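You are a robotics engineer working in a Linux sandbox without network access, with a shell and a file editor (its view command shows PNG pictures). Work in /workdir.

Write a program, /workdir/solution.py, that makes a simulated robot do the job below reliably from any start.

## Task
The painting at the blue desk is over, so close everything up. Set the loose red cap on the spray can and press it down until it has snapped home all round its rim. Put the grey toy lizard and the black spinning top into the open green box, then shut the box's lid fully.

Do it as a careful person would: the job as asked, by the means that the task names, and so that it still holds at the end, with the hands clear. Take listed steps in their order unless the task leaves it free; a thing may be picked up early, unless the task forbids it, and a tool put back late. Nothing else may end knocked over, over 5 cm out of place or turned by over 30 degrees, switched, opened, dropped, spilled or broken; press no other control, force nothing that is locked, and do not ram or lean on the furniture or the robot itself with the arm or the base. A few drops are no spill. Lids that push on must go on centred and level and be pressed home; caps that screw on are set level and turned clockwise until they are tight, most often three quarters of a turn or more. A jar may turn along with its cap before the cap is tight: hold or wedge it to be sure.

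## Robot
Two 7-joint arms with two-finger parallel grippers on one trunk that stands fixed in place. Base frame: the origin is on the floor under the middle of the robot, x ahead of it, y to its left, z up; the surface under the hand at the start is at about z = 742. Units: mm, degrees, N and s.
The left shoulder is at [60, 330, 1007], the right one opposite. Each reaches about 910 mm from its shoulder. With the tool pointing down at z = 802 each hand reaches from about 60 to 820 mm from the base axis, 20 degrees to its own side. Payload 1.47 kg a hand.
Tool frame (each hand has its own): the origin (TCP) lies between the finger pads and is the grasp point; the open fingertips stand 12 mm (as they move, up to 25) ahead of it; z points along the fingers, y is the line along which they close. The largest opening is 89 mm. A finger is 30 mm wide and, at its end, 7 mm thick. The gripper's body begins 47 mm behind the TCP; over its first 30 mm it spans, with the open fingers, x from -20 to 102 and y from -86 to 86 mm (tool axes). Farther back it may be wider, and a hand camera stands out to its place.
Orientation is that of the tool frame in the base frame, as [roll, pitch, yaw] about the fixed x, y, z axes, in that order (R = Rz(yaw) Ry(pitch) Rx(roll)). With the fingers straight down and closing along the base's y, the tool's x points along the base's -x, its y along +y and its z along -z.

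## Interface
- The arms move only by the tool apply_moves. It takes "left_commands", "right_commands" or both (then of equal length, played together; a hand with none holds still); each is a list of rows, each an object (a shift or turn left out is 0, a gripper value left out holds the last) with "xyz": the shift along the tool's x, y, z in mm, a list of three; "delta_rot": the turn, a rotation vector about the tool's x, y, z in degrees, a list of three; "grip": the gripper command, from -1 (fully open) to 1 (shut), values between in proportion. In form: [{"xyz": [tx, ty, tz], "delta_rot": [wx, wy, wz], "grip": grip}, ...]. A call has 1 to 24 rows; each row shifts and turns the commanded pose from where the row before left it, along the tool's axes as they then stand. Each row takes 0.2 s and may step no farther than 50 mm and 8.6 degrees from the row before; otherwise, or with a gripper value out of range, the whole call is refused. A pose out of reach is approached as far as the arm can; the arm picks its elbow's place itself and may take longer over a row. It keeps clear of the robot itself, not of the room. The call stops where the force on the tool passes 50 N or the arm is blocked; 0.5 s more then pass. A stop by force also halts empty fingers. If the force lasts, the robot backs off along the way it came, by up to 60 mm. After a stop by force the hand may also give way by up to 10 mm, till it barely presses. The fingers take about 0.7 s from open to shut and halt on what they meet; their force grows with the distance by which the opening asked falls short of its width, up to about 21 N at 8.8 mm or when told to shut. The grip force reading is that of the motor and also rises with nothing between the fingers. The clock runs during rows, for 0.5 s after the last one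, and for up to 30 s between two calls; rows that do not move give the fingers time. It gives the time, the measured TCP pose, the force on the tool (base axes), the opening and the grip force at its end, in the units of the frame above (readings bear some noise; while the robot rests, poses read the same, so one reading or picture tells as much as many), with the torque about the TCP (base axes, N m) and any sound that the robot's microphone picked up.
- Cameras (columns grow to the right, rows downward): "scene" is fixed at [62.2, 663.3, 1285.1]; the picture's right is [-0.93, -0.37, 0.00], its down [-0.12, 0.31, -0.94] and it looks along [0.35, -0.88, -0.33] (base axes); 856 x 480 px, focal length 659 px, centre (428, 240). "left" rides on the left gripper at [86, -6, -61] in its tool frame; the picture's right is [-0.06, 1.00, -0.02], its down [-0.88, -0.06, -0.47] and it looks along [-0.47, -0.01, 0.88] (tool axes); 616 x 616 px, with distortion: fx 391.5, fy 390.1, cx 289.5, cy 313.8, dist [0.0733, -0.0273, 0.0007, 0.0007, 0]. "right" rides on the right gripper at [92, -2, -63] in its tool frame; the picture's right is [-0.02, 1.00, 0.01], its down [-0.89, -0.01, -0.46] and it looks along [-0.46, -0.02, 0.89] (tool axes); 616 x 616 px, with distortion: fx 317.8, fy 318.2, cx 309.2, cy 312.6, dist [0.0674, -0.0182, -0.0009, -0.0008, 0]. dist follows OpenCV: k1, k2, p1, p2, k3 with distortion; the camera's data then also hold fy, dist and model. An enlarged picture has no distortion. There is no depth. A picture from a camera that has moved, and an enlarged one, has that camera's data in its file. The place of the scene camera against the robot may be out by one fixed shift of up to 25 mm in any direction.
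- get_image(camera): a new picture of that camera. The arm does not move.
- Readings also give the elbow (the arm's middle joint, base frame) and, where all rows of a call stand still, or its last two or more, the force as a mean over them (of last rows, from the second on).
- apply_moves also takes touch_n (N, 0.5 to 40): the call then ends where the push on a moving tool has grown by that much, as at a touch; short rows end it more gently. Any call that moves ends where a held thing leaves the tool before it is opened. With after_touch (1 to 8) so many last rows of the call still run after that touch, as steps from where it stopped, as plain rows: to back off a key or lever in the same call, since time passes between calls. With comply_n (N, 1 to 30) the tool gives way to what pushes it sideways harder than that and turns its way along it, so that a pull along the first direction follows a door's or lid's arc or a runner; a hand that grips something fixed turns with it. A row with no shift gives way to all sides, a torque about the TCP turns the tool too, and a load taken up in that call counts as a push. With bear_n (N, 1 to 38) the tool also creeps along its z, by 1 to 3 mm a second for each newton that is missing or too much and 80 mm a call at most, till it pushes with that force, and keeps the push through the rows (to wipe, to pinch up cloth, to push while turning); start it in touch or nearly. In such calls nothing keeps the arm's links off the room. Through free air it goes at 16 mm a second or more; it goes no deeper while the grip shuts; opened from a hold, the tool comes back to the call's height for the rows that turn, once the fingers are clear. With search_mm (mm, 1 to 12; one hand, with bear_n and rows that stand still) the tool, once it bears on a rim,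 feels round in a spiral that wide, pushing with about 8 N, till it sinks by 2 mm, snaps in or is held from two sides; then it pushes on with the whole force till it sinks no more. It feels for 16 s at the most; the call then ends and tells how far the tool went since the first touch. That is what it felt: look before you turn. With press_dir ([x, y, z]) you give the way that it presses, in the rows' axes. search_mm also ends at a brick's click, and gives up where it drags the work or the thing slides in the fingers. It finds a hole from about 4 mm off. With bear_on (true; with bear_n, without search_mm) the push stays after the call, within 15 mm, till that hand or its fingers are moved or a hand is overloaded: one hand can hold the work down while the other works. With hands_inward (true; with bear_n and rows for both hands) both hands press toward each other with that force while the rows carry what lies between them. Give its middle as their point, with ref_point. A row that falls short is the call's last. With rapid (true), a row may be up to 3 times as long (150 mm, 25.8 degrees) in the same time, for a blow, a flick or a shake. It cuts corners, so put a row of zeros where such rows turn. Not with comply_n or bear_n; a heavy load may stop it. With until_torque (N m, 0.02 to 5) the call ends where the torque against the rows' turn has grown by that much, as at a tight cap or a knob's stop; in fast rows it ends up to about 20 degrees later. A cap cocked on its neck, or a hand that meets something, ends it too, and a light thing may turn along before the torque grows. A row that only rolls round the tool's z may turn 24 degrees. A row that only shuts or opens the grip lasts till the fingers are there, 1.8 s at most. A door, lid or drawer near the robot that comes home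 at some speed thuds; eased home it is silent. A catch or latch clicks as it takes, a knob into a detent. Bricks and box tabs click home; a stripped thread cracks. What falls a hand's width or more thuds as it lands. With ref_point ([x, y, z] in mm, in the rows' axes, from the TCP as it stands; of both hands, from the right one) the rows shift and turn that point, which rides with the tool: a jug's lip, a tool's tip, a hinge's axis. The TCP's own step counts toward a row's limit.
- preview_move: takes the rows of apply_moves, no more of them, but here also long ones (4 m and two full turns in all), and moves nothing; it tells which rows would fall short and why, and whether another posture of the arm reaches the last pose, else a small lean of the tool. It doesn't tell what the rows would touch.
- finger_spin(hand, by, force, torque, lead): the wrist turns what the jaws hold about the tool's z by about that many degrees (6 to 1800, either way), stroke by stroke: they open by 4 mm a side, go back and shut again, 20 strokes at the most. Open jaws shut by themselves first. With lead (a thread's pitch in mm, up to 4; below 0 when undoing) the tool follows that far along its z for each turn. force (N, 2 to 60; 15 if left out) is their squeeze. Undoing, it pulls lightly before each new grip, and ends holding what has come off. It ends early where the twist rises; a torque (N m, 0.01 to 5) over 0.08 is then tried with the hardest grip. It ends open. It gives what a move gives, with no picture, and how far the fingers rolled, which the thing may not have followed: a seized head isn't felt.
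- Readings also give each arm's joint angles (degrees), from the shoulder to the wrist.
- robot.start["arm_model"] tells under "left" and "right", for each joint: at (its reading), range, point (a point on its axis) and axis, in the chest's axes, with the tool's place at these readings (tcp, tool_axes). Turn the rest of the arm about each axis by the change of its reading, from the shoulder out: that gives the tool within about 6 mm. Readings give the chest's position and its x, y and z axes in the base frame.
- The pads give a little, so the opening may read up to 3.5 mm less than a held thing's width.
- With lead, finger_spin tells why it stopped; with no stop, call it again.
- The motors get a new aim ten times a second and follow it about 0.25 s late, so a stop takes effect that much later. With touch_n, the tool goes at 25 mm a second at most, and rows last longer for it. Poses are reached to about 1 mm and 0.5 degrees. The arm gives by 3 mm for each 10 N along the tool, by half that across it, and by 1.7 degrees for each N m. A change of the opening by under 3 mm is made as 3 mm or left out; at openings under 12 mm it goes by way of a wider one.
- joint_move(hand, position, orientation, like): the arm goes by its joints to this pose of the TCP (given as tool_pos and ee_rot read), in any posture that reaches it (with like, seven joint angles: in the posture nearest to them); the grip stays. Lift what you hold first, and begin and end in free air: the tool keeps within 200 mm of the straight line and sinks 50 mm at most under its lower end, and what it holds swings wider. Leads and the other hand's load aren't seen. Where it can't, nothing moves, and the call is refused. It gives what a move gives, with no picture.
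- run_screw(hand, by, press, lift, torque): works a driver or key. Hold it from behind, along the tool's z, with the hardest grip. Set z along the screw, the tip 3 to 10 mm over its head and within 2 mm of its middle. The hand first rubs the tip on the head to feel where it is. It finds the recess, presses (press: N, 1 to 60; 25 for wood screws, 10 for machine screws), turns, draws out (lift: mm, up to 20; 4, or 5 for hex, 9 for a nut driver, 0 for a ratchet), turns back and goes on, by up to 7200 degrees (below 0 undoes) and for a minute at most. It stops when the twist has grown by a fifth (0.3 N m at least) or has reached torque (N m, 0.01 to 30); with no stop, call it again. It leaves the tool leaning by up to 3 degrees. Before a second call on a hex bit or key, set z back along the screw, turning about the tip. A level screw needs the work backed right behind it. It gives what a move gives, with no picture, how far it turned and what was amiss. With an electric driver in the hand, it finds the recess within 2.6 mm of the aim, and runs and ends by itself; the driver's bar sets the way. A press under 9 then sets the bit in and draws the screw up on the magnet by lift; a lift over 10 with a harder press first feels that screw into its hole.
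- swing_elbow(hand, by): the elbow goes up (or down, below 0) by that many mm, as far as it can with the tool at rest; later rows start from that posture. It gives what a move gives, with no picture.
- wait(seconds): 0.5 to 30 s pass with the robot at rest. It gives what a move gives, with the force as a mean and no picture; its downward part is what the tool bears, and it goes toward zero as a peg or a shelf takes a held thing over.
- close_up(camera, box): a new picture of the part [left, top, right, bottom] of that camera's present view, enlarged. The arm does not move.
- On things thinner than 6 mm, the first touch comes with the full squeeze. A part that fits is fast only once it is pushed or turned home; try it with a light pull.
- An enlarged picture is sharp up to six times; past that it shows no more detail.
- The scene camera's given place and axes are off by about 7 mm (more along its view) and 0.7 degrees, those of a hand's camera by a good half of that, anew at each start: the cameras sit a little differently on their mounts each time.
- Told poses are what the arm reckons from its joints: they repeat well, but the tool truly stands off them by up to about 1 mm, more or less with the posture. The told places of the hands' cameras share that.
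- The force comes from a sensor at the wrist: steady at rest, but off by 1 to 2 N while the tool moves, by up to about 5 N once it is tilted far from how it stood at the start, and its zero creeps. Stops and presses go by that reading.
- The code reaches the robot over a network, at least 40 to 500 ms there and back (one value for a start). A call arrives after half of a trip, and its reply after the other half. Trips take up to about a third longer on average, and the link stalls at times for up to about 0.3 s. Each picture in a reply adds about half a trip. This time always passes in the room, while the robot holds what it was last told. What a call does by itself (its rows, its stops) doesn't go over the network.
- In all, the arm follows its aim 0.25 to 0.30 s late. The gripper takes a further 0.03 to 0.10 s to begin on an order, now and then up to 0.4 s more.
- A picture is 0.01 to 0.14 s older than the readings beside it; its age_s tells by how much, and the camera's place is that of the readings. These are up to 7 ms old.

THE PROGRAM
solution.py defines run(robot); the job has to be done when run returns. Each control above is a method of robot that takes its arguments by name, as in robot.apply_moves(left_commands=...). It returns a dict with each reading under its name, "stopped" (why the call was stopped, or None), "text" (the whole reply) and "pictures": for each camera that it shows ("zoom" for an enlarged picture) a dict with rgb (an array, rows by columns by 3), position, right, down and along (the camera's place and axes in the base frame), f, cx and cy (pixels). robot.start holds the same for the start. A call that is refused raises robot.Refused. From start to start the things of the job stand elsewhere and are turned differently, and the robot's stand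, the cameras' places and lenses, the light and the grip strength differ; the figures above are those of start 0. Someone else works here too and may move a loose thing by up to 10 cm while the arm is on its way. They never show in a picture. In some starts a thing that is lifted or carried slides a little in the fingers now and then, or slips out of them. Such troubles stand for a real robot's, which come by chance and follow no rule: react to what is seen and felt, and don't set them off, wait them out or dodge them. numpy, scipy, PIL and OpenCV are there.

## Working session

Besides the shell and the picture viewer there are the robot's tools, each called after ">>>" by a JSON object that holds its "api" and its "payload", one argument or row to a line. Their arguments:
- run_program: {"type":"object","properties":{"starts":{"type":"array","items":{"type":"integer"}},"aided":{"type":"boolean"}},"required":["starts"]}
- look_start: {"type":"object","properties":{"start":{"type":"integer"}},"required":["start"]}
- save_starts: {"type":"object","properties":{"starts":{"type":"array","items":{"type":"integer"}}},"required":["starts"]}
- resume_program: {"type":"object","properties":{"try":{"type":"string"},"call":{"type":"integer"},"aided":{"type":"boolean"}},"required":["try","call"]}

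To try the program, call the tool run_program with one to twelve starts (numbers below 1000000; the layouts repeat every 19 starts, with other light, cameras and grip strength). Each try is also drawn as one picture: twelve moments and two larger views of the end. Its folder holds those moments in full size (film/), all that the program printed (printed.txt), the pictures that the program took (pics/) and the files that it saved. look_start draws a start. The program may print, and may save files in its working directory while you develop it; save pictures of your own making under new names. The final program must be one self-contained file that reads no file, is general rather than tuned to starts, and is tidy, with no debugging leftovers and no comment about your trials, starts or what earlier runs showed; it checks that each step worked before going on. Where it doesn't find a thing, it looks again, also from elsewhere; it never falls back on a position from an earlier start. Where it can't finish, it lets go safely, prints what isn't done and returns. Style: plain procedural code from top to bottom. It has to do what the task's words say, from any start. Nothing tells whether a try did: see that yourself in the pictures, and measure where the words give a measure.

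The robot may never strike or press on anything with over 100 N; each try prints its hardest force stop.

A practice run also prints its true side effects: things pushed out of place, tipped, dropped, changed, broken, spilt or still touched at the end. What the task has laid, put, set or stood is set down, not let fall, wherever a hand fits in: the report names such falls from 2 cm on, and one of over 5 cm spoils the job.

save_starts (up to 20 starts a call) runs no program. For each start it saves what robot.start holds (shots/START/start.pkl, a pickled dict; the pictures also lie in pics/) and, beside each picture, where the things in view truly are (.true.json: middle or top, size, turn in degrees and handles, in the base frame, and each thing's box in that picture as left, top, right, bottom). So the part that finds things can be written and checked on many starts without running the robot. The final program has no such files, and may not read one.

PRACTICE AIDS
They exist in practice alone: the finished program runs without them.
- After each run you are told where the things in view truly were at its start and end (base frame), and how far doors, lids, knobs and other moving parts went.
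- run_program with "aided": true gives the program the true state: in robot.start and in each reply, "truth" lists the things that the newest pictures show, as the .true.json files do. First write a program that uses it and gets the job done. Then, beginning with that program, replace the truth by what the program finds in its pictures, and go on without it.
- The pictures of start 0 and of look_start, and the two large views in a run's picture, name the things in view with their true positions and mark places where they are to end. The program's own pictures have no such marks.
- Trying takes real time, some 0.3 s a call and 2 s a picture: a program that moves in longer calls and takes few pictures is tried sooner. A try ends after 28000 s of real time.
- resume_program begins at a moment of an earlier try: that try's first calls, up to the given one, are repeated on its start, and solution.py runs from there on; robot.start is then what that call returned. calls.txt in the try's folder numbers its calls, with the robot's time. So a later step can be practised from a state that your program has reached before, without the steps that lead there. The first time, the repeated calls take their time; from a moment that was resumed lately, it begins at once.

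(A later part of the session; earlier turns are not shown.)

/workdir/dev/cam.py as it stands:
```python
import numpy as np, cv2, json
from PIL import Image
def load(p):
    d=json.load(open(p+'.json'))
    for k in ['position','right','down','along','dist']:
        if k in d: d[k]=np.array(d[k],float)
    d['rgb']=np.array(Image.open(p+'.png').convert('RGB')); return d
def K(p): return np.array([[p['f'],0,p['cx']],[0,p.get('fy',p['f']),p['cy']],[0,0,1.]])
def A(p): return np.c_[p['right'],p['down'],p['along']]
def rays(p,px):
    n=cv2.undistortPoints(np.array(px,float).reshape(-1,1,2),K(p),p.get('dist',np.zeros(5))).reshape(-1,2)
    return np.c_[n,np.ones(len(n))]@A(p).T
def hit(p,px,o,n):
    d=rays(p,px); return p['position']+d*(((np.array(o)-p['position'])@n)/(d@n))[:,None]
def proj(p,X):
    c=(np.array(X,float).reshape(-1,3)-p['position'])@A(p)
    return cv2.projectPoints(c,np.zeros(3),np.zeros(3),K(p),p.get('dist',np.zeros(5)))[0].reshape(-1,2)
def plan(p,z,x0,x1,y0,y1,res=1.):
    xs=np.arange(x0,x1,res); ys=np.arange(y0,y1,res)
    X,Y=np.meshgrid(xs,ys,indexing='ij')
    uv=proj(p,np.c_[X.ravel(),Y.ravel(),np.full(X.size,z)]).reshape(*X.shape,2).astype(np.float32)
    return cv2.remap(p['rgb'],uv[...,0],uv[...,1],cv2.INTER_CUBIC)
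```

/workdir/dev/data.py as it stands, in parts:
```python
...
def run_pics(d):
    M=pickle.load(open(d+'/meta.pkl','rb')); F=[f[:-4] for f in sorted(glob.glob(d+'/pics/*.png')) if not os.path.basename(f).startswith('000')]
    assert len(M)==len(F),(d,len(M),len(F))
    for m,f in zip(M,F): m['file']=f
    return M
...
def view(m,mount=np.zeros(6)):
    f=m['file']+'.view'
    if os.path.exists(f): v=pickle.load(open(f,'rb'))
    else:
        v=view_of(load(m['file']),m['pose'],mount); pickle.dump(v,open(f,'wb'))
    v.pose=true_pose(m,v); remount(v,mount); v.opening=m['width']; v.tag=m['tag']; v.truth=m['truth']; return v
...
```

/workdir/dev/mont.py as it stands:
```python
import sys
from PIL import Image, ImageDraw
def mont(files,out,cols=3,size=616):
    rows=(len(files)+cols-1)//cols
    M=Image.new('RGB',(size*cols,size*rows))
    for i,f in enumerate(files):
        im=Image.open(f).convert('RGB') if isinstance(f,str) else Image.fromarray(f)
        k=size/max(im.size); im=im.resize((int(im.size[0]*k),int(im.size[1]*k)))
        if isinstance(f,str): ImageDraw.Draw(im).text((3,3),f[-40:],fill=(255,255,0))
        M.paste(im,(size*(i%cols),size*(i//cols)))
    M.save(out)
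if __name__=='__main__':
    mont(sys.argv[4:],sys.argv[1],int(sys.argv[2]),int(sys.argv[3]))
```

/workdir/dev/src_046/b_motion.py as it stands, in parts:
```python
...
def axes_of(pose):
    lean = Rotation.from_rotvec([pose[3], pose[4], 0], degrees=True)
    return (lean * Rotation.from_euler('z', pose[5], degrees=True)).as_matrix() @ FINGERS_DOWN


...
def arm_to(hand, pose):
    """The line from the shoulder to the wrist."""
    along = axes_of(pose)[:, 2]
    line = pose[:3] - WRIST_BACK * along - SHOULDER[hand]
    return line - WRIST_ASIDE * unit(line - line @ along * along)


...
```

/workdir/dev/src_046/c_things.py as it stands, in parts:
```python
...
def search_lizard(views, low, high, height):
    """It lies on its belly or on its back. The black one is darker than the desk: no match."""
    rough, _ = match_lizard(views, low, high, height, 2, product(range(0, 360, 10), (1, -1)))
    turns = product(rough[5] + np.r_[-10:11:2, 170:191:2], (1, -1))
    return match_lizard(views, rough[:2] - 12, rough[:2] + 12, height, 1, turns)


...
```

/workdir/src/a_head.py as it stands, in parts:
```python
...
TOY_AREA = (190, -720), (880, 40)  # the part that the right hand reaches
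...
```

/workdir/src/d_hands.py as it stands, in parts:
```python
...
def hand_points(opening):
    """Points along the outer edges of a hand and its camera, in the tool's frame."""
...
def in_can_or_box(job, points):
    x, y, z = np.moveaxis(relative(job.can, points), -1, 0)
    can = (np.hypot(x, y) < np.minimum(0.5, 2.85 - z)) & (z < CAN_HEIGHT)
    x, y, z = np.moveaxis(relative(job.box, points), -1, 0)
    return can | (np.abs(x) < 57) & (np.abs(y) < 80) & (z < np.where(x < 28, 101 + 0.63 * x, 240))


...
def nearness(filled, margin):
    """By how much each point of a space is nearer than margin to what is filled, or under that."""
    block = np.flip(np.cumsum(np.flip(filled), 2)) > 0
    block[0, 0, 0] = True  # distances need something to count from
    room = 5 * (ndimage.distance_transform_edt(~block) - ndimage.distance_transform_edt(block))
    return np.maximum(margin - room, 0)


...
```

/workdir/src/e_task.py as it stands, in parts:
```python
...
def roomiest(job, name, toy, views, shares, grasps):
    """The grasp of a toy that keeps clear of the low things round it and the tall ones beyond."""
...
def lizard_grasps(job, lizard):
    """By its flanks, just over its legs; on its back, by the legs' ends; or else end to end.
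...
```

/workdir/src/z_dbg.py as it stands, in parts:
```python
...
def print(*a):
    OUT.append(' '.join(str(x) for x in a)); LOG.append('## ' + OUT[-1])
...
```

View /workdir/runs/049_start79/film.png

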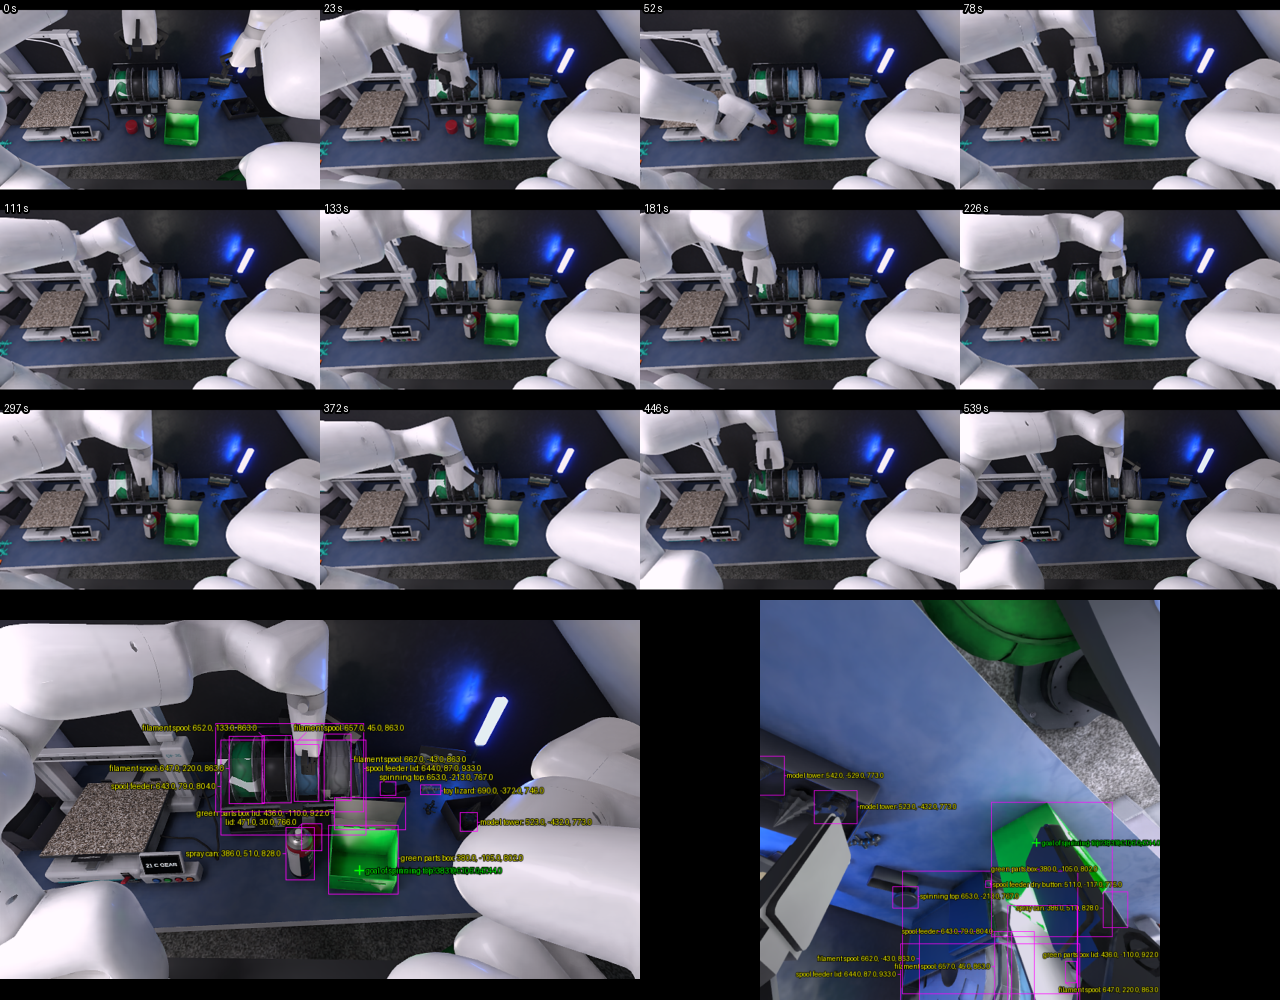

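```bash
cd /workdir && grep -n -A14 "found lizard" runs/049_start61/out.txt | head -90
```

```text
29:  found lizard [ 631.  -497.   756.9    0.     0.    86.     1. ] [ 0 78 80 70 10 86 91 89 81]
30-  grasp [ 632.7 -473.1  782.3    0.     0.    86. ] 22
31-  conf pick_up lizard [ 1.4 -2.4 -0.6] 83
32-  conf pick_up lizard [ 0.  -0.8  1.6] 67
33-  feel pick_up 5.4
34-  conf pick_up lizard [-0.3 -0.6  1.1] 56
35-  feel back_off 3.9
36-  found box [ 378.3 -168.6  750.8    0.     0.   -11.9    1. ] [69 82 62]
37:  found lizard [ 409.  -378.   756.9   -0.     0.   120.     1. ] [74 91 90 84 83 74 44 58 -8]
38-  grasp [ 409.  -378.   782.3    0.     0.   120. ] 22
39-  conf pick_up lizard [-0.5 -1.7 -1.9] 71
40-  conf pick_up lizard [ 0.2 -1.5  1.1] 60
41-  feel pick_up 5.5
42-  conf pick_up lizard [ 1.1 -1.8  1.3] 55
43-stow: what was held has slipped from the fingers
44-  found box [ 378.  -168.6  751.8    0.     0.   -11.5    1. ] [76 87 70]
45-  conf look_at_box box [-0.4  0.   1. ] 84
46-  covered 0.0
47:  found lizard [ 410.  -367.   756.9 -152.6   95.4  148.     1. ] [80 91 90 90 91 90 81 71 62]
48-  grasp [ 410.  -367.   776.7    0.     0.   148. ] 40
49-  conf pick_up lizard [-0.6 -0.4  1.3] 88
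50-  conf pick_up lizard [-0.7 -0.1 -0.5] 60
51-  conf pick_up lizard [ 1.8 -1.3  0.8] 57
52-  conf put_in_box box [ 0.3  0.5 -0.6] 74
53-  conf look_at_box box [-0.2  0.1  0.8] 83
54-  covered 12.41
55-  found box [ 378.3 -168.4  750.9    0.     0.   -11.8    1. ] [72 86 62]
56-  conf look_at_box box [-0.5 -0.2  0.1] 84
57-  covered 12.38
58-  found top [ 639.6 -341.   796.6    0.     0.     0.     1. ] [46 58  7 13 56 72 89 81 89]
59-  grasp [ 639.6 -341.   808.2    9.7   -2.6   75. ] 50
60-  conf pick_up top [ 0.7 -0.9  1. ] 83
61-  conf pick_up top [ 0.4  0.5 -0.7] 67
```

```bash
cd /workdir && cat src/c_camera.py src/c_shapes.py src/c_things.py
```

```text
# ---------------------------------------------------------------- the hand cameras

def view_of(picture, pose, mount):
    """A picture, taken with the hand at pose, with its camera's data and its edges."""
    lens = np.array([[picture['f'], 0, picture['cx']],
                     [0, picture.get('fy', picture['f']), picture['cy']], [0, 0, 1]], float)
    rgb = np.ascontiguousarray(picture['rgb'], np.uint8)
    view = SimpleNamespace(
        rgb=rgb, edges=edges_of(rgb), pose=pose, lens=lens,
        dist=np.array(picture.get('dist', np.zeros(5)), float),
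        told_place=np.array(picture['position'], float),
        told_axes=np.column_stack([picture[name] for name in ('right', 'down', 'along')]))
    return remount(view, mount)


def remount(view, mount):
    """Correct a camera's told data by a shift in its own axes and a turn about the TCP."""
    turn = cv2.Rodrigues(view.told_axes @ np.radians(mount[3:]))[0]
    tcp = view.pose[:3]
    view.place = tcp + turn @ (view.told_place + view.told_axes @ mount[:3] - tcp)
    view.axes = turn @ view.told_axes
    return view


def project(view, points):
    """The pixels (column, row) at which points are seen."""
    local = (points - view.place) @ view.axes
    depth = np.maximum(local[..., 2], 1.0)
    x, y = local[..., 0] / depth, local[..., 1] / depth
    k1, k2, p1, p2, k3 = view.dist
    rr = np.minimum(x * x + y * y, 2.5)
    bulge = 1 + rr * (k1 + rr * (k2 + rr * k3)) + np.clip(2 * (p1 * y + p2 * x), -0.1, 0.1)
    return np.stack([view.lens[0, 0] * (x * bulge + p2 * rr) + view.lens[0, 2],
                     view.lens[1, 1] * (y * bulge + p1 * rr) + view.lens[1, 2]], -1)


def fit(misses, guess, spread, coarse, tries=1):
    """The values that bring most misses under a pixel, beginning with those under coarse.
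    spread tells how far each value is likely to lie from the guess."""
    ways = np.diag(spread)[np.nonzero(spread)]
    shifts = np.random.default_rng(0).normal(0, 0.6, (tries, len(ways)))
    shifts[0] = 0
    for shift, scale in product(shifts, np.r_[np.geomspace(coarse, 1, 9), 1, 1, 1]):
        values = guess + shift @ ways
        now = misses(values) / scale
        slopes = np.array([misses(values + way / 1e4) / scale - now for way in ways]) * 1e4
        slopes[:, np.any(np.abs(slopes) > 300 / scale, axis=0)] = 0  # lost their edge
        pull = slopes * 4 / (1 + now ** 2) ** 2
        shift -= np.linalg.solve(pull @ slopes.T + np.eye(len(ways)), pull @ now + shift)
    return max(guess + shifts @ ways, key=lambda values: np.exp(-misses(values) ** 2).sum())


def edges_of(rgb):
    """A search tree of the picture's edge points, by place and direction."""
    shade = cv2.GaussianBlur(np.sqrt(np.float32(rgb) + 25), (0, 0), 1.1)
    slope = cv2.Sobel(shade, -1, 1, 0) + 1j * cv2.Sobel(shade, -1, 0, 1)
    slope = np.sqrt((slope ** 2).sum(2))
    steep, across = np.abs(slope), np.exp(1j * np.angle(slope))
    grid, step = np.indices(steep.shape), np.array([across.imag, across.real])
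    before, after, far_before, far_after = (
        ndimage.map_coordinates(steep, grid + s * step, order=1, cval=99) for s in (-1, 1, -3, 3))
    crest = (steep > before) & (steep > after)
    crest &= steep - np.minimum(far_before, far_after) > 2.5 * np.percentile(steep, 25)
    chains = ndimage.label(crest, np.ones((3, 3)))[0]
    crest &= np.bincount(chains.ravel())[chains] > 10
    rows, columns = grid + step * (after - before) / (4 * steep - 2 * (after + before) + 1e-9)
    return cKDTree(edge_keys(columns + 1j * rows, across)[crest])


def edge_keys(pixel, across):
    return np.stack([pixel.real, pixel.imag, 5 * (across ** 2).real, 5 * (across ** 2).imag], -1)


def gaps(view, dashes):
    """Pixels from each dash (a pair of points) to the nearest edge that runs like it."""
    ends = project(view, dashes) @ [1, 1j]
    middle, across = ends.mean(-1), 1j * np.exp(1j * np.angle(ends[..., 1] - ends[..., 0]))
    far, which = view.edges.query(edge_keys(middle, across), distance_upper_bound=6)
    nearest = view.edges.data[which % view.edges.n, :2] @ [1, 1j]
    return np.where(far < 6, ((nearest - middle) / across).real, 99)


def dashed(start, end, count):
    line = np.linspace(start, end, count + 1)
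    return np.stack([line[:-1], line[1:]], 1)


def likeness(view, dashes, blur):
    """The share of an outline's dashes that lie on edges, give or take blur pixels."""
    return np.exp(-(gaps(view, dashes) / blur) ** 2).mean(-1)


def lattice(low, high, step):
    """Points that fill the block between two corners."""
    lines = [np.arange(a, b + 1e-6, apart) for a, b, apart in np.broadcast(low, high, step)]
    return np.stack(np.meshgrid(*lines, indexing='ij'), -1).reshape(-1, len(low))


def find_mount(views):
    """Where a camera truly sits, from where it sees the pads of its wide open fingers."""
    y = FULL_OPENING / 2
    pad = np.r_[dashed((-15, y, 8), (-15, y, -22), 6), dashed((14.3, y, 8), (14.3, y, -22), 6),
                dashed((-11, y, 12), (11, y, 12), 6), dashed((-11, y, -25.2), (11, y, -25.2), 4),
                dashed((15, y + 7.2, 10), (15, y + 7.2, 3), 3)]
    pads = [(v, v.pose[:3] + np.r_[pad, pad * [1, -1, 1]] @ axes_of(v.pose).T) for v in views]

    def misses(mount):
        return np.concatenate([gaps(remount(view, mount), dashes) for view, dashes in pads])

    shifts = lattice([-14, -14, -18], [14, 14, 18], 1) * [1, 1, 1.5]
    score = sum(likeness(view, dashes - (shifts @ view.told_axes.T)[:, None, None], 3)
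                for view, dashes in pads[::2])
    mounts = [fit(misses, np.r_[shift, 0, 0, 0], [3, 3, 3, 0.2, 0.2, 0.2], 3)
              for shift in shifts[np.argsort(-score)[:8]]]
    mount = max(mounts, key=lambda m: np.mean(np.abs(misses(m)) < 1))
    if np.mean(np.abs(misses(mount)) < 1) < 0.3:
        raise Trouble('a hand camera does not show its fingers')
    return mount


# ---------------------------------------------------------------- fitting shapes to pictures
# A thing is [x, y, z, lean_x, lean_y, yaw, scale]: how a model of it stands in the room.

def upright(place, yaw=0.0, scale=1.0):
    return np.r_[place, 0, 0, yaw, scale]


def placed(thing, points):
    return thing[:3] + thing[6] * np.dot(points, FINGERS_DOWN @ axes_of(thing).T)


def relative(thing, points):
    return (points - thing[:3]) @ axes_of(thing) @ FINGERS_DOWN / thing[6]


def ring(radius, height, angles=range(0, 360, 20)):
    return radius * np.array([[heading(a - 1), heading(a + 1)] for a in angles]) + height * UP


def fit_outline(views, outline, guess, spread, mount=None, tries=4):
    """Fit a thing to the views' edges; give it and the share of it that each view shows.
    outline(eye) gives the model's dashes as seen from there. Given the camera's mount,
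    the turn of that is put right along with the thing."""
    dashes = [outline(relative(guess, view.place)) for view in views]

    def misses(values):
        if mount is not None:
            mount[3:] = values[7:]
            for view in views:
                remount(view, mount)
        return [gaps(view, placed(values[:7], shown)) for view, shown in zip(views, dashes)]

    if mount is not None:
        guess, spread = np.r_[guess, mount[3:]], np.r_[spread, 0.3, 0.3, 0.2]
    values = fit(lambda v: np.concatenate(misses(v)), guess, spread, 4, tries)
    return values[:7], np.array([np.mean(np.abs(miss) < 1.5) for miss in misses(values)])


def seek_outline(views, outline, guesses, shifts, spread, mount=None):
    """Try each guess at each shift, fit the likeliest, and give the best fit."""
    score = np.array([sum(likeness(view, shifts[:, None, None] + placed(
        guess, outline(relative(guess, view.place))[::2]), 3) for view in views)
        for guess in guesses])
    fits = []
    for _ in range(5):
        guess, shift = np.unravel_index(score.argmax(), score.shape)
        fits.append(fit_outline(views, outline, shifted(guesses[guess], shifts[shift]), spread,
                                tries=1))
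        score[guess, np.linalg.norm(shifts - shifts[shift], axis=1) < 7] = 0
    best, _ = max(fits, key=lambda found: found[1].sum())
    return fit_outline(views, outline, best, spread, mount, 8)


def seen_in(view, image, points):
    """What an image of the view holds at these points; zero beyond its borders."""
    pixels = np.moveaxis(project(view, points)[..., ::-1], -1, 0)
    return ndimage.map_coordinates(np.float32(image), pixels, order=0)


def coloured(view, channel):
    """Where red or green clearly outweighs the other two colours."""
    rgb = cv2.GaussianBlur(np.float32(view.rgb), (0, 0), 1)
    return 0.83 * rgb[..., channel] - 12 > np.delete(rgb, channel, 2).max(2)


def most_coloured(views, channel, places, body):
    """The one of these places round which the points of body show the colour most."""
    score = sum(seen_in(view, coloured(view, channel), places[:, None] + body).mean(1)
                for view in views)
    near = np.linalg.norm(places - places[score.argmax()], axis=1) < 40
    return places[near & (score >= 0.95 * score.max())].mean(0)


# ---------------------------------------------------------------- finding the things
# The models of the cap and the can are in units of their diameter, the others in mm.

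CAP_TOP = 0.39 * UP  # from its middle
CAN_HEIGHT = 2.7
CAN_SEAT = 2.62 * UP  # from the can's foot to the middle of its cap
AROUND = np.array([heading(angle) for angle in range(0, 360, 10)])
CAP = np.concatenate([radius * AROUND + height * UP for radius, height in (
    (0.495, 0), (0.487, 0.69), (0.481, 0.72), (0.464, 0.746), (0.438, 0.764), (0.407, 0.77),
    (0.2, 0.78))]) - CAP_TOP
BEADS = np.array([(25.6, -0.5, -2.2, 7.8), (13.6, -3.9, 0.2, 7.9), (3.3, -3.5, -1, 7.3),
                  (-7.1, 0.7, -1.5, 6.2), (-17.7, 3.9, -2.8, 5.8), (-28.8, 3, -3.6, 5.2)])
LEGS = (14.9, -7.1)


def cap_outline(eye):
    rays = CAP - eye
    ahead, *sideways = np.linalg.svd(rays.mean(0)[None])[2]
    flat = rays @ np.transpose(sideways) / (rays @ ahead)[:, None] * np.linalg.norm(eye)
    hull = cv2.convexHull(np.float32(flat), returnPoints=False)[:, 0]
    return np.concatenate([dashed(CAP[a], CAP[b], int(12 * np.linalg.norm(flat[a] - flat[b]) + 0.7))
                           for a, b in zip(hull, np.roll(hull, 1))])


def lizard_outline(eye):
    """The lizard is a row of beads with two rods for legs; its x points to the head."""
    sideways = np.linalg.svd([eye])[2][1:]
    flank = 2.6 * unit(np.cross(eye, [0, 1, 0]))
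    circle = ring(1, 0, range(0, 360, 24))[..., :2] @ sideways
    dashes = np.concatenate(
        [centre + radius * circle for *centre, radius in BEADS]
        + [dashed((x, -19, -2), (x, 19, -2), 12) + side * flank for x in LEGS for side in (-1, 1)])
    apart = np.linalg.norm((dashes[:, :1] - BEADS[:, :3]) @ sideways.T, axis=2)
    return dashes[np.all(apart > BEADS[:, 3] - 0.1, axis=1)]


def can_outline(eye):
    facing = bearing(eye)
    half = np.degrees(np.arccos(min(0.49 / np.hypot(*eye[:2]), 1)))
    dashes = [ring(*at) for at in ((0.475, 2.225), (0.383, 2.355), (0.243, 2.49), (0.125, 2.66))]
    if half > 45:
        front = facing + np.linspace(-half, half, 8)
        dashes += [ring(0.49, height, front) for height in (0.05, 1.98)]
        dashes += [dashed(0.2 * UP, 2 * UP, 12) + 0.49 * heading(side) for side in front[[0, -1]]]
    return np.concatenate(dashes)


def box_outline(eye):
    """The box's x points to its hinge. Its rim slopes down toward the front."""
    outer, inner = (
        np.array([(front, -side, low), (28, -side, 118), (back, -side, 118), (back, side, 118),
                  (28, side, 118), (front, side, low), (front, -side, low)])
        for front, back, side, low in ((-56.2, 51.2, 78.7, 65), (-53.6, 48.7, 75.1, 66.6)))
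    dashes = [dashed(rim[k], rim[k + 1], count)
              for rim in (outer, inner) for k, count in enumerate((8, 2, 8, 2, 8, 8))]
    for ends, faces_eye in (([0, 2], eye[1] < -85), ([2, 3], eye[0] > 60),
                            ([3, 5], eye[1] > 85), ([5, 6], eye[0] < -60)):
        if faces_eye:
            tops, feet = outer[ends], outer[ends] * [1, 1, 0]
            dashes += [dashed(*feet, 10), dashed(tops[0], feet[0], 4), dashed(tops[1], feet[1], 4)]
    return np.concatenate(dashes)


def top_outline(eye):
    """The top is a disc round the origin, with a stem and a small foot below it."""
    facing, side = bearing(eye), 1 if eye[2] > 0 else -1
    under = np.concatenate([ring(11, -39.5, range(0, 360, 45))] + [
        dashed(-10 * UP, -34 * UP, 4) + 4.6 * heading(facing + turn) for turn in (-90, 90)])
    crossing = under[:, 0] + (eye - under[:, 0]) * under[:, 0, 2:] / (under[:, 0, 2:] - eye[2])
    shown = (np.linalg.norm(crossing, axis=1) > 27) | (side < 0)
    return np.r_[ring(24.3, 3.2 * side, range(0, 360, 10)),
                 ring(24.3, -3.2 * side, facing + np.linspace(-75, 75, 12)), under[shown]]


def search_cap(views, desk, mount, fallen):
    """It stands on its rim; once fallen, it may also lie any way up, or hang on the can."""
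    low, high = CAN_AREA
    places = lattice([*low, desk + 25], [*high, desk + 170], [8, 8, 145])
    place = most_coloured(views, RED, places, 45 * CAP[::7])
    guesses = [upright(place, 0, diameter) for diameter in (60, 64, 68, 72)]
    if fallen:
        guesses += [np.r_[place, lean * heading(angle)[:2], 0, 65] for lean, apart
                    in ((18, 60), (36, 30), (90, 15)) for angle in range(0, 360, apart)]
    shifts = lattice([-15, -15, -18], [15, 15, 18], 3)
    cap, shares = seek_outline(views, cap_outline, guesses, shifts,
                               [3, 3, 4, 6 * fallen, 6 * fallen, 0, 3], None if fallen else mount)
    face = placed(cap, np.r_[0.2 * AROUND, 0.35 * AROUND] + CAP_TOP)
    reds = [seen_in(view, cv2.GaussianBlur(view.rgb[..., RED], (0, 0), 1), face) for view in views]
    uneven = np.std(reds, 1) / (np.mean(reds, 1) + 1)
    if lean_of(cap) < 25 and np.median(uneven[np.argsort(shares)[-3:]]) > 0.12:
        cap[3:5] = 180, 0  # that is not its even top but its shaded hollow
        cap, shares = fit_outline(views, cap_outline, cap, [3, 3, 4, 0, 0, 0, 2])
    red = [seen_in(view, coloured(view, RED), placed(cap, 0.7 * CAP)).mean() for view in views]
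    return cap, shares * red


def search_can(views, desk, diameter):
    """The red band under the can's dome narrows the search."""
    places = lattice(*np.c_[CAN_AREA, [desk, desk]], 3)
    score = 0
    for view in views:
        band = places + diameter * (0.5 * unit((view.place - places) * [1, 1, 0]) + 2.1 * UP)
        score = score + seen_in(view, ndimage.maximum_filter(coloured(view, RED), 21), band)
    guesses = [upright(places.mean(0) + rise * UP, 0, diameter) for rise in (-5, 0, 5)]
    shifts = places[score >= score.max() / 3] - places.mean(0)
    return seek_outline(views, can_outline, guesses, shifts, [4, 4, 4, 0, 0, 0, 1])


def search_box(views, desk, mount=None):
    places = lattice([230, -400, desk], [600, 100, desk], 10)
    place = most_coloured(views, GREEN, places, lattice([-45, -75, 10], [45, 75, 70], 30))
    guesses = [upright(place, yaw, 1.01) for yaw in range(-30, 31, 4)]
    shifts = lattice([-36, -36, 0], [36, 36, 0], 3)
    return seek_outline(views, box_outline, guesses, shifts, [4, 4, 1, 0, 0, 3, 0.03], mount)


def search_top(views, low, high, desk, fallen):
    """It stands on its foot; once fallen, it may also lie on its disc or on both its rims."""
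    guesses = [upright([0, 0, desk + 44])]
    if fallen:
        guesses += [np.r_[0, 0, desk + 4, 180, 0, 0, 1]]
        guesses += [np.r_[0, 0, desk + 24, 71 * heading(a)[:2], 0, 1] for a in range(0, 360, 15)]
    return seek_outline(views, top_outline, guesses, lattice([*low, 0], [*high, 0], 4),
                        [4, 4, 3, 6 * fallen, 6 * fallen, 0, 0])


def lizard_stencil(yaw, flip, step):
    """The lizard from above, as plan_of would show it: a row of beads with two pairs of legs."""
    grid = lattice([-48, -48], [48, 48], step)
    along, across = (grid @ np.c_[heading(yaw), flip * heading(yaw + 90)][:2]).T
    beads = [np.hypot(along - x, across - y) - radius for x, y, _, radius in BEADS]
    legs = [np.maximum(np.abs(along - x) - 2.7, np.abs(across) - 19.7) for x in LEGS]
    outside = np.min(beads + legs, 0).reshape(96 // step + 1, -1)
    return np.float32(np.clip(0.5 - outside / 2.5, 0, 1)), np.float32(outside < 7)


def plan_of(view, low, high, height, step):
    """The picture's red light, laid out flat at that height: grey is bright in it, blue is not."""
    points = lattice([*low, height], [*high, height], step)
    points = points.reshape(len(np.unique(points[:, 0])), -1, 3)
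    red = cv2.GaussianBlur(np.log(np.float32(view.rgb[..., RED]) + 20), (0, 0), 0.7 * step)
    return cv2.remap(red - red.mean(), np.float32(project(view, points)), None, cv2.INTER_LINEAR)


def match_lizard(views, low, high, height, step, turns):
    """The place and turn at which the stencil correlates best with the views."""
    plans = [plan_of(view, np.subtract(low, 48), np.add(high, 48), height, step) for view in views]
    best = (-1, None, None)
    for yaw, flip in turns:
        body, near = lizard_stencil(yaw, flip, step)
        near /= near.sum()
        body = (body - body[near > 0].mean()) / body[near > 0].std() * near
        scores = []
        for plan in plans:
            alike, mean, square = (cv2.matchTemplate(*pair, cv2.TM_CCORR)
                                   for pair in ((plan, body), (plan, near), (plan ** 2, near)))
            scores.append(alike / np.sqrt(np.abs(square - mean ** 2) + 0.003))
        total = np.sum(np.maximum(scores, 0) ** 6, 0)
        row, column = np.unravel_index(total.argmax(), total.shape)
        if total.max() > best[0]:
            place = np.r_[np.add(low, step * np.array([row, column])), height]
            lizard = np.r_[place, 90 * (1 - flip) * heading(yaw)[:2], yaw, 1]
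            best = total.max(), lizard, np.array(scores)[:, row, column]
    return best[1:]


def search_lizard(views, low, high, height):
    """It lies on its belly or on its back. The black one is darker than the desk: no match."""
    rough, _ = match_lizard(views, low, high, height, 2, product(range(0, 360, 10), (1, -1)))
    turns = product(rough[5] + np.r_[-10:11:2, 170:191:2], (1, -1))
    return match_lizard(views, rough[:2] - 12, rough[:2] + 12, height, 1, turns)


def past_fingers(view):
    """The part of a picture that the hand's wide open fingers leave free."""
    tips = [(15, 0, 16), (-15, -41, 12), (-15, 41, 12), (0, 0, -35)]
    (_, high), (left, _), (right, _), (_, low) = np.int32(
        project(view, view.pose[:3] + tips @ axes_of(view.pose).T))
    free = np.ones(view.rgb.shape[:2], bool)
    free[high:, :left] = free[high:, right:] = free[low:] = False
    return free


def blue_desk(view):
    """Where a picture shows the desk or the cap, by their colours. Thin dark leads are left out."""
    red, green, blue = cv2.split(np.log(cv2.GaussianBlur(np.float32(view.rgb), (0, 0), 1.5) + 15))
    grey, desk = np.percentile(blue - red, [35, 85])
    bare = (blue - red > 0.65 * grey + 0.35 * desk) & (green - red < 0.45)
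    bare &= green > np.median(green[bare]) - 0.7
    bare |= ndimage.maximum_filter(coloured(view, RED), 13)
    patches = ndimage.label(ndimage.binary_opening(bare & past_fingers(view), np.ones((5, 5))))[0]
    bare = (patches > 0) & (np.bincount(patches.ravel())[patches] > np.sum(patches > 0) / 6)
    light = np.log(cv2.GaussianBlur(np.float32(view.rgb.mean(2)), (0, 0), 0.8) + 10)
    return bare & ~ndimage.maximum_filter(ndimage.black_tophat(light, 11) > 0.24, 6)


def even_desk(view):
    """Where a picture shows the desk, as a wide area without edges, whatever a lamp's tint."""
    shade = cv2.GaussianBlur(np.log(np.float32(view.rgb) + 20), (0, 0), 1.2)
    steep = np.linalg.norm(np.gradient(shade, axis=(0, 1)), axis=(0, 3))
    steep /= np.percentile(steep, 30)
    even = ~ndimage.binary_propagation(steep > 8, mask=steep > 3.2) & past_fingers(view)
    patches, count = ndimage.label(ndimage.minimum_filter(even, 5))
    red, green, blue = (ndimage.mean(part, patches, range(count + 1)) for part in cv2.split(shade))
    sizes = np.bincount(patches[patches > 0]) * (blue > np.maximum(red, green) + 0.1)
    sizes *= green > np.median(shade[..., GREEN]) - 0.2
    return ndimage.maximum_filter((sizes > sizes.max() / 8)[patches], 9)


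def silhouette(view, name, thing):
    outline = project(view, placed(thing, OUTLINES[name](relative(thing, view.place))[:, 0]))
    shape = cv2.fillConvexPoly(np.zeros(view.rgb.shape[:2]), cv2.convexHull(np.int32(outline)), 1)
    return ndimage.maximum_filter(shape, 11) > 0


def cap_is_crossed(view, cap):
    """Whether something, such as a lead, runs right across the cap and cuts its red in two."""
    patches, _ = ndimage.label(coloured(view, RED) & silhouette(view, 'cap', cap))
    sizes = np.bincount(patches[patches > 0], minlength=1)
    return sizes.max() < 0.88 * sizes.sum()


def hidden(views, bare, points):
    """The points that things may fill, as no view looks through them onto a bare part of it."""
    return np.all([seen_in(view, part, points) == 0 for view, part in zip(views, bare)], 0)


def lizard_is_screened(view, lizard):
    """Whether something, such as a tray's wall, stands between the camera and its place."""
    return hidden([view], [even_desk(view)], placed(lizard, BEADS[:, :3])).mean() > 0.7


def floor_covered(view, box):
    """The area in square cm over which grey things hide the box's green floor."""
    red, green, blue = cv2.split(cv2.GaussianBlur(np.float32(view.rgb), (0, 0), 1))
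    greenness = (green - (red + blue) / 2) / (green + 10)
    floor = seen_in(view, greenness, placed(box, lattice([-48, -70, 6], [44, 70, 6], 1)))
    return np.sum(floor < 0.5 * np.percentile(floor, 70)) / 100


OUTLINES = {'cap': cap_outline, 'can': can_outline, 'box': box_outline,
            'lizard': lizard_outline, 'top': top_outline}
```

```bash
cd /workdir/dev && cat data.py | head -60; ls; cat t_slide.py | head -30
```

```text
import sys,glob,pickle,os,json,time; sys.path.insert(0,'/workdir/dev')
import numpy as np, cv2
from cam import load
from mont import mont
np.set_printoptions(precision=1,suppress=True,linewidth=200)
def run_pics(d):
    M=pickle.load(open(d+'/meta.pkl','rb')); F=[f[:-4] for f in sorted(glob.glob(d+'/pics/*.png')) if not os.path.basename(f).startswith('000')]
    assert len(M)==len(F),(d,len(M),len(F))
    for m,f in zip(M,F): m['file']=f
    return M
DEBUG=True
for f in sorted(glob.glob('/workdir/src/[abcde]_*.py')):
    if 'truth' not in f and 'task0' not in f: exec(compile(open(f).read(),f,'exec'))
def soften(errors, scale): return np.sign(errors) * scale * np.sqrt(np.log1p((errors / scale) ** 2))
from scipy.optimize import least_squares
_C={}
def view(m,mount=np.zeros(6)):
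    f=m['file']+'.view'
    if os.path.exists(f): v=pickle.load(open(f,'rb'))
    else:
        v=view_of(load(m['file']),m['pose'],mount); pickle.dump(v,open(f,'wb'))
    v.pose=true_pose(m,v); remount(v,mount); v.opening=m['width']; v.tag=m['tag']; v.truth=m['truth']; return v
def draw(v,dashes,k=2,size=260,im=None,col=None):
    im=cv2.resize(v.rgb,None,fx=k,fy=k,interpolation=cv2.INTER_CUBIC); im=np.uint8((im/255.)**.7*255)
    q=project(v,dashes.mean(1))*k+(k-1)/2
    for a,g in zip(q,gaps(v,dashes)): cv2.circle(im,tuple(int(x*16) for x in a),20,(0,255,0) if abs(g)<1 else (255,0,255),-1,cv2.LINE_AA,4)
    c=((q.min(0)+q.max(0))/2).astype(int).clip(size,616*k-size)
    return im[c[1]-size:c[1]+size,c[0]-size:c[0]+size].copy()

def true_pose(m,v):
    st=m['file'].split('_start')[1].split('/')[0]; h=m['hand']
    if int(m['file'].split('runs/')[1][:3])>15: return m['pose']
    if (st,h) not in _C:
        S=pickle.load(open(f'/workdir/shots/{st}/start.pkl','rb')); p=S['pictures'][h]
        R=Rotation.from_euler('xyz',S[h+'_ee_rot'],degrees=True).as_matrix(); A=np.c_[p['right'],p['down'],p['along']]
        _C[st,h]=(np.subtract(S[h+'_tool_pos'],p['position'])@A,A.T@R)
    t,R=_C[st,h]
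    return present(SimpleNamespace(read={h+'_tool_pos':v.told_place+v.told_axes@t,h+'_ee_rot':Rotation.from_matrix(v.told_axes@R).as_euler('xyz',degrees=True)}),h)
arm.py
base.py
cam.py
capsets.py
clear.pkl
conf.py
cover.py
data.py
drops.py
e1.py
ed.py
feas.pkl
inhand.py
kin.py
lay.py
lg.py
m.png
mkpreset.py
mock.py
mont.py
mounts.pkl
mounts_joint.pkl
mounts_sift.pkl
o1.txt
old_hands.py
old_things.py
opt_box.py
opt_box2.py
opt_box3.py
opt_box4.py
opt_box5.py
opt_way.py
pv.py
room.py
seg.py
show.py
sift_camera.py
simarm.py
sm.py
solution_041.py
src_030
src_031
src_033b
src_041
src_046
src_before_flow
src_before_handover
src_before_map
src_x
t1.py
t2.py
t_arm.py
t_block.py
t_box0.py
t_box1.py
t_cal.py
t_cal2.py
t_cal3.py
t_cap.py
t_cap0.py
t_cap23.py
t_clear.py
t_clear2.py
t_clear3.py
t_deep.py
t_deep2.py
t_edge.py
t_elb.py
t_feas.py
t_feas2.py
t_feas3.py
t_find.py
t_fing.py
t_fing2.py
t_free.py
t_hid.py
t_hollow.py
t_in.py
t_joint.py
t_lbox.py
t_lead.py
t_liz.py
t_liz2.py
t_m3.py
t_m4.py
t_mask.py
t_mount.py
t_near.py
t_near2.py
t_null.py
t_plan.py
t_prof.py
t_ref.py
t_rel.py
t_room.py
t_scr.py
t_shove.py
t_sl2.py
t_slide.py
t_top0.py
t_toymap.py
t_toys.py
t_twist.py
t_twist2.py
t_twist3.py
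t_twist4.py
twist.npy
twist2.npy
world.py
worlds.pkl
import glob,re,sys,numpy as np
from arm import read_log
from scipy.spatial.transform import Rotation as R
name=sys.argv[1]
for d in sorted(glob.glob('/workdir/runs/0[2-9]*')):
    if int(d.split('/')[-1][:3])<int(sys.argv[2]): continue
    try: L=read_log(d)
    except Exception: continue
    o=[];w0=None
    for l,raw in zip(L,[x for x in open(d+'/log.txt') if re.match(r'\d+ (apply_moves|swing_elbow) ',x)]):
        m=re.search(r'\| '+name+r': (-?\d+) (-?\d+) (-?\d+)',l['rest'])
        if not m or (l['h']=='left')!=(name=='lid'): continue
        p=R.from_euler('xyz',l['rot'],degrees=True).inv().apply(np.array(m.groups(),float)-l['p']); w=float(re.search(r' w(\S+)',raw)[1])
        if w0 is None or abs(w-w0)>2: o.append('| w%d x%d:'%(w,p[0])); w0=w
        o.append('%.0f'%p[2])
    if o: print(d[-11:],' '.join(o)[:200])
```

```bash
cd /workdir/dev && export OMP_NUM_THREADS=1 && cat > t_pitch.py <<'E'
from data import *
for d in ('049_start61','049_start70','049_start75'):
    M=run_pics('/workdir/runs/'+d)
    tags=[m['tag'] for m in M]
    ks=[k for k,t in enumerate(tags) if t=='pick_up:lizard' and tags[k-1]!='pick_up:lizard']
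    k=ks[1]
    ms=M[k-9:k]; m=M[k]
    views=[view(x,m['mount']) for x in ms]
    job=SimpleNamespace(desk=m['desk'],box=m['box'],can=m['can'],failed=[])
    lizard,shares=search_lizard(views,*TOY_AREA,job.desk+4)
    grasps=lizard_grasps(job,lizard)
    def clearest(job, grasps, space, *dangers):
        dangers += (8 * nearness(in_can_or_box(job, space), 12),)
        for pose,width,dislike in grasps:
            cells = (pose[:3] + hand_points(width + 12) @ axes_of(pose).T - space[0, 0, 0]).T / 5
            print(pose,round(dislike,1),[round(float(np.linalg.norm(ndimage.map_coordinates(danger, cells, order=1))),1) for danger in dangers], round(np.linalg.norm(arm_to('right',pose))))
    print(d,lizard,job.box)
    roomiest(job,'lizard',lizard,views,shares,grasps)
E
python t_pitch.py
```

```text
049_start61 [ 409.  -378.   756.9   -0.     0.   120.     1. ] [ 378.3 -168.6  750.8    0.     0.   -11.9    1. ]
049_start70 [ 406.  -331.   741.9   -0.     0.   120.     1. ] [ 376.6 -121.7  736.5    0.     0.     1.2    1. ]
049_start75 [ 707.  -429.   758.9   -0.     0.    94.     1. ] [ 377.9 -164.9  753.8    0.     0.    -5.4    1. ]
```

```bash
cd /workdir/dev && export OMP_NUM_THREADS=1 && sed -i 's/^    print(d,lizard,job.box)/    import data; data.clearest=clearest; print(d,lizard,job.box)/' t_pitch.py && python t_pitch.py
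```

```text
049_start61 [ 409.  -378.   756.9   -0.     0.   120.     1. ] [ 378.3 -168.6  750.8    0.     0.   -11.9    1. ]
[ 409.  -378.   782.3    0.     0.   120. ] 1.5 [0.0, 0.0, 0.0] 277
[ 415.  -388.4  782.3    0.     0.   120. ] 13.5 [0.0, 0.0, 0.0] 285
[ 403.  -367.6  782.3    0.     0.   120. ] 13.5 [0.0, 0.0, 0.0] 270
[ 421.  -398.8  782.3    0.     0.   120. ] 25.5 [0.0, 0.0, 0.0] 292
[ 397.  -357.2  782.3    0.     0.   120. ] 25.5 [0.0, 0.0, 0.0] 263
[ 416.5 -391.   781.3   17.3   10.   120. ] -58.5 [55.9, 14.6, 0.0] 348
049_start70 [ 406.  -331.   741.9   -0.     0.   120.     1. ] [ 376.6 -121.7  736.5    0.     0.     1.2    1. ]
[ 406.  -331.   767.4    0.     0.   120. ] 1.5 [0.0, 0.0, 0.0] 270
[ 412.  -341.4  767.4    0.     0.   120. ] 13.5 [0.0, 0.0, 0.0] 276
[ 400.  -320.6  767.4    0.     0.   120. ] 13.5 [0.0, 0.0, 0.0] 264
[ 418.  -351.8  767.4    0.     0.   120. ] 25.5 [0.0, 0.0, 0.0] 283
[ 394.  -310.2  767.4    0.     0.   120. ] 25.5 [0.0, 0.0, 0.0] 259
[ 413.5 -344.   766.4   17.3   10.   120. ] -58.5 [22.5, 0.0, 0.0] 331
049_start75 [ 707.  -429.   758.9   -0.     0.    94.     1. ] [ 377.9 -164.9  753.8    0.     0.    -5.4    1. ]
[ 707.  -429.   784.3    0.     0.    94. ] 0.2 [0.0, 139.1, 0.0] 579
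[ 707.8 -441.   784.3    0.     0.    94. ] 12.2 [0.0, 185.3, 0.0] 582
[ 706.2 -417.   784.3    0.     0.    94. ] 12.2 [32.0, 64.8, 0.0] 577
[ 708.7 -452.9  784.3    0.     0.    94. ] 24.2 [0.0, 211.2, 0.0] 585
[ 705.3 -405.1  784.3    0.     0.    94. ] 24.2 [72.6, 0.0, 0.0] 574
[ 707.  -429.   773.5    0.     0.     4. ] 34.3 [9.1, 11.5, 0.0] 579
[ 707.  -429.   773.5   -0.     0.   184. ] 34.7 [9.1, 11.5, 0.0] 579
[ 713.  -428.6  773.5    0.     0.     4. ] 40.3 [4.6, 10.6, 0.0] 585
[ 713.  -428.6  773.5   -0.     0.   184. ] 40.7 [4.6, 10.6, 0.0] 585
[ 701.  -429.4  773.5    0.     0.     4. ] 40.3 [6.7, 12.7, 0.0] 573
[ 701.  -429.4  773.5   -0.     0.   184. ] 40.7 [6.7, 12.7, 0.0] 573
[ 719.  -428.2  773.5    0.     0.     4. ] 46.3 [7.4, 12.3, 0.0] 590
[ 719.  -428.2  773.5   -0.     0.   184. ] 46.7 [7.4, 21.5, 0.0] 590
[ 695.  -429.8  773.5    0.     0.     4. ] 46.3 [38.8, 5.3, 0.0] 567
[ 695.  -429.8  773.5   -0.     0.   184. ] 46.7 [38.8, 5.3, 0.0] 567
```

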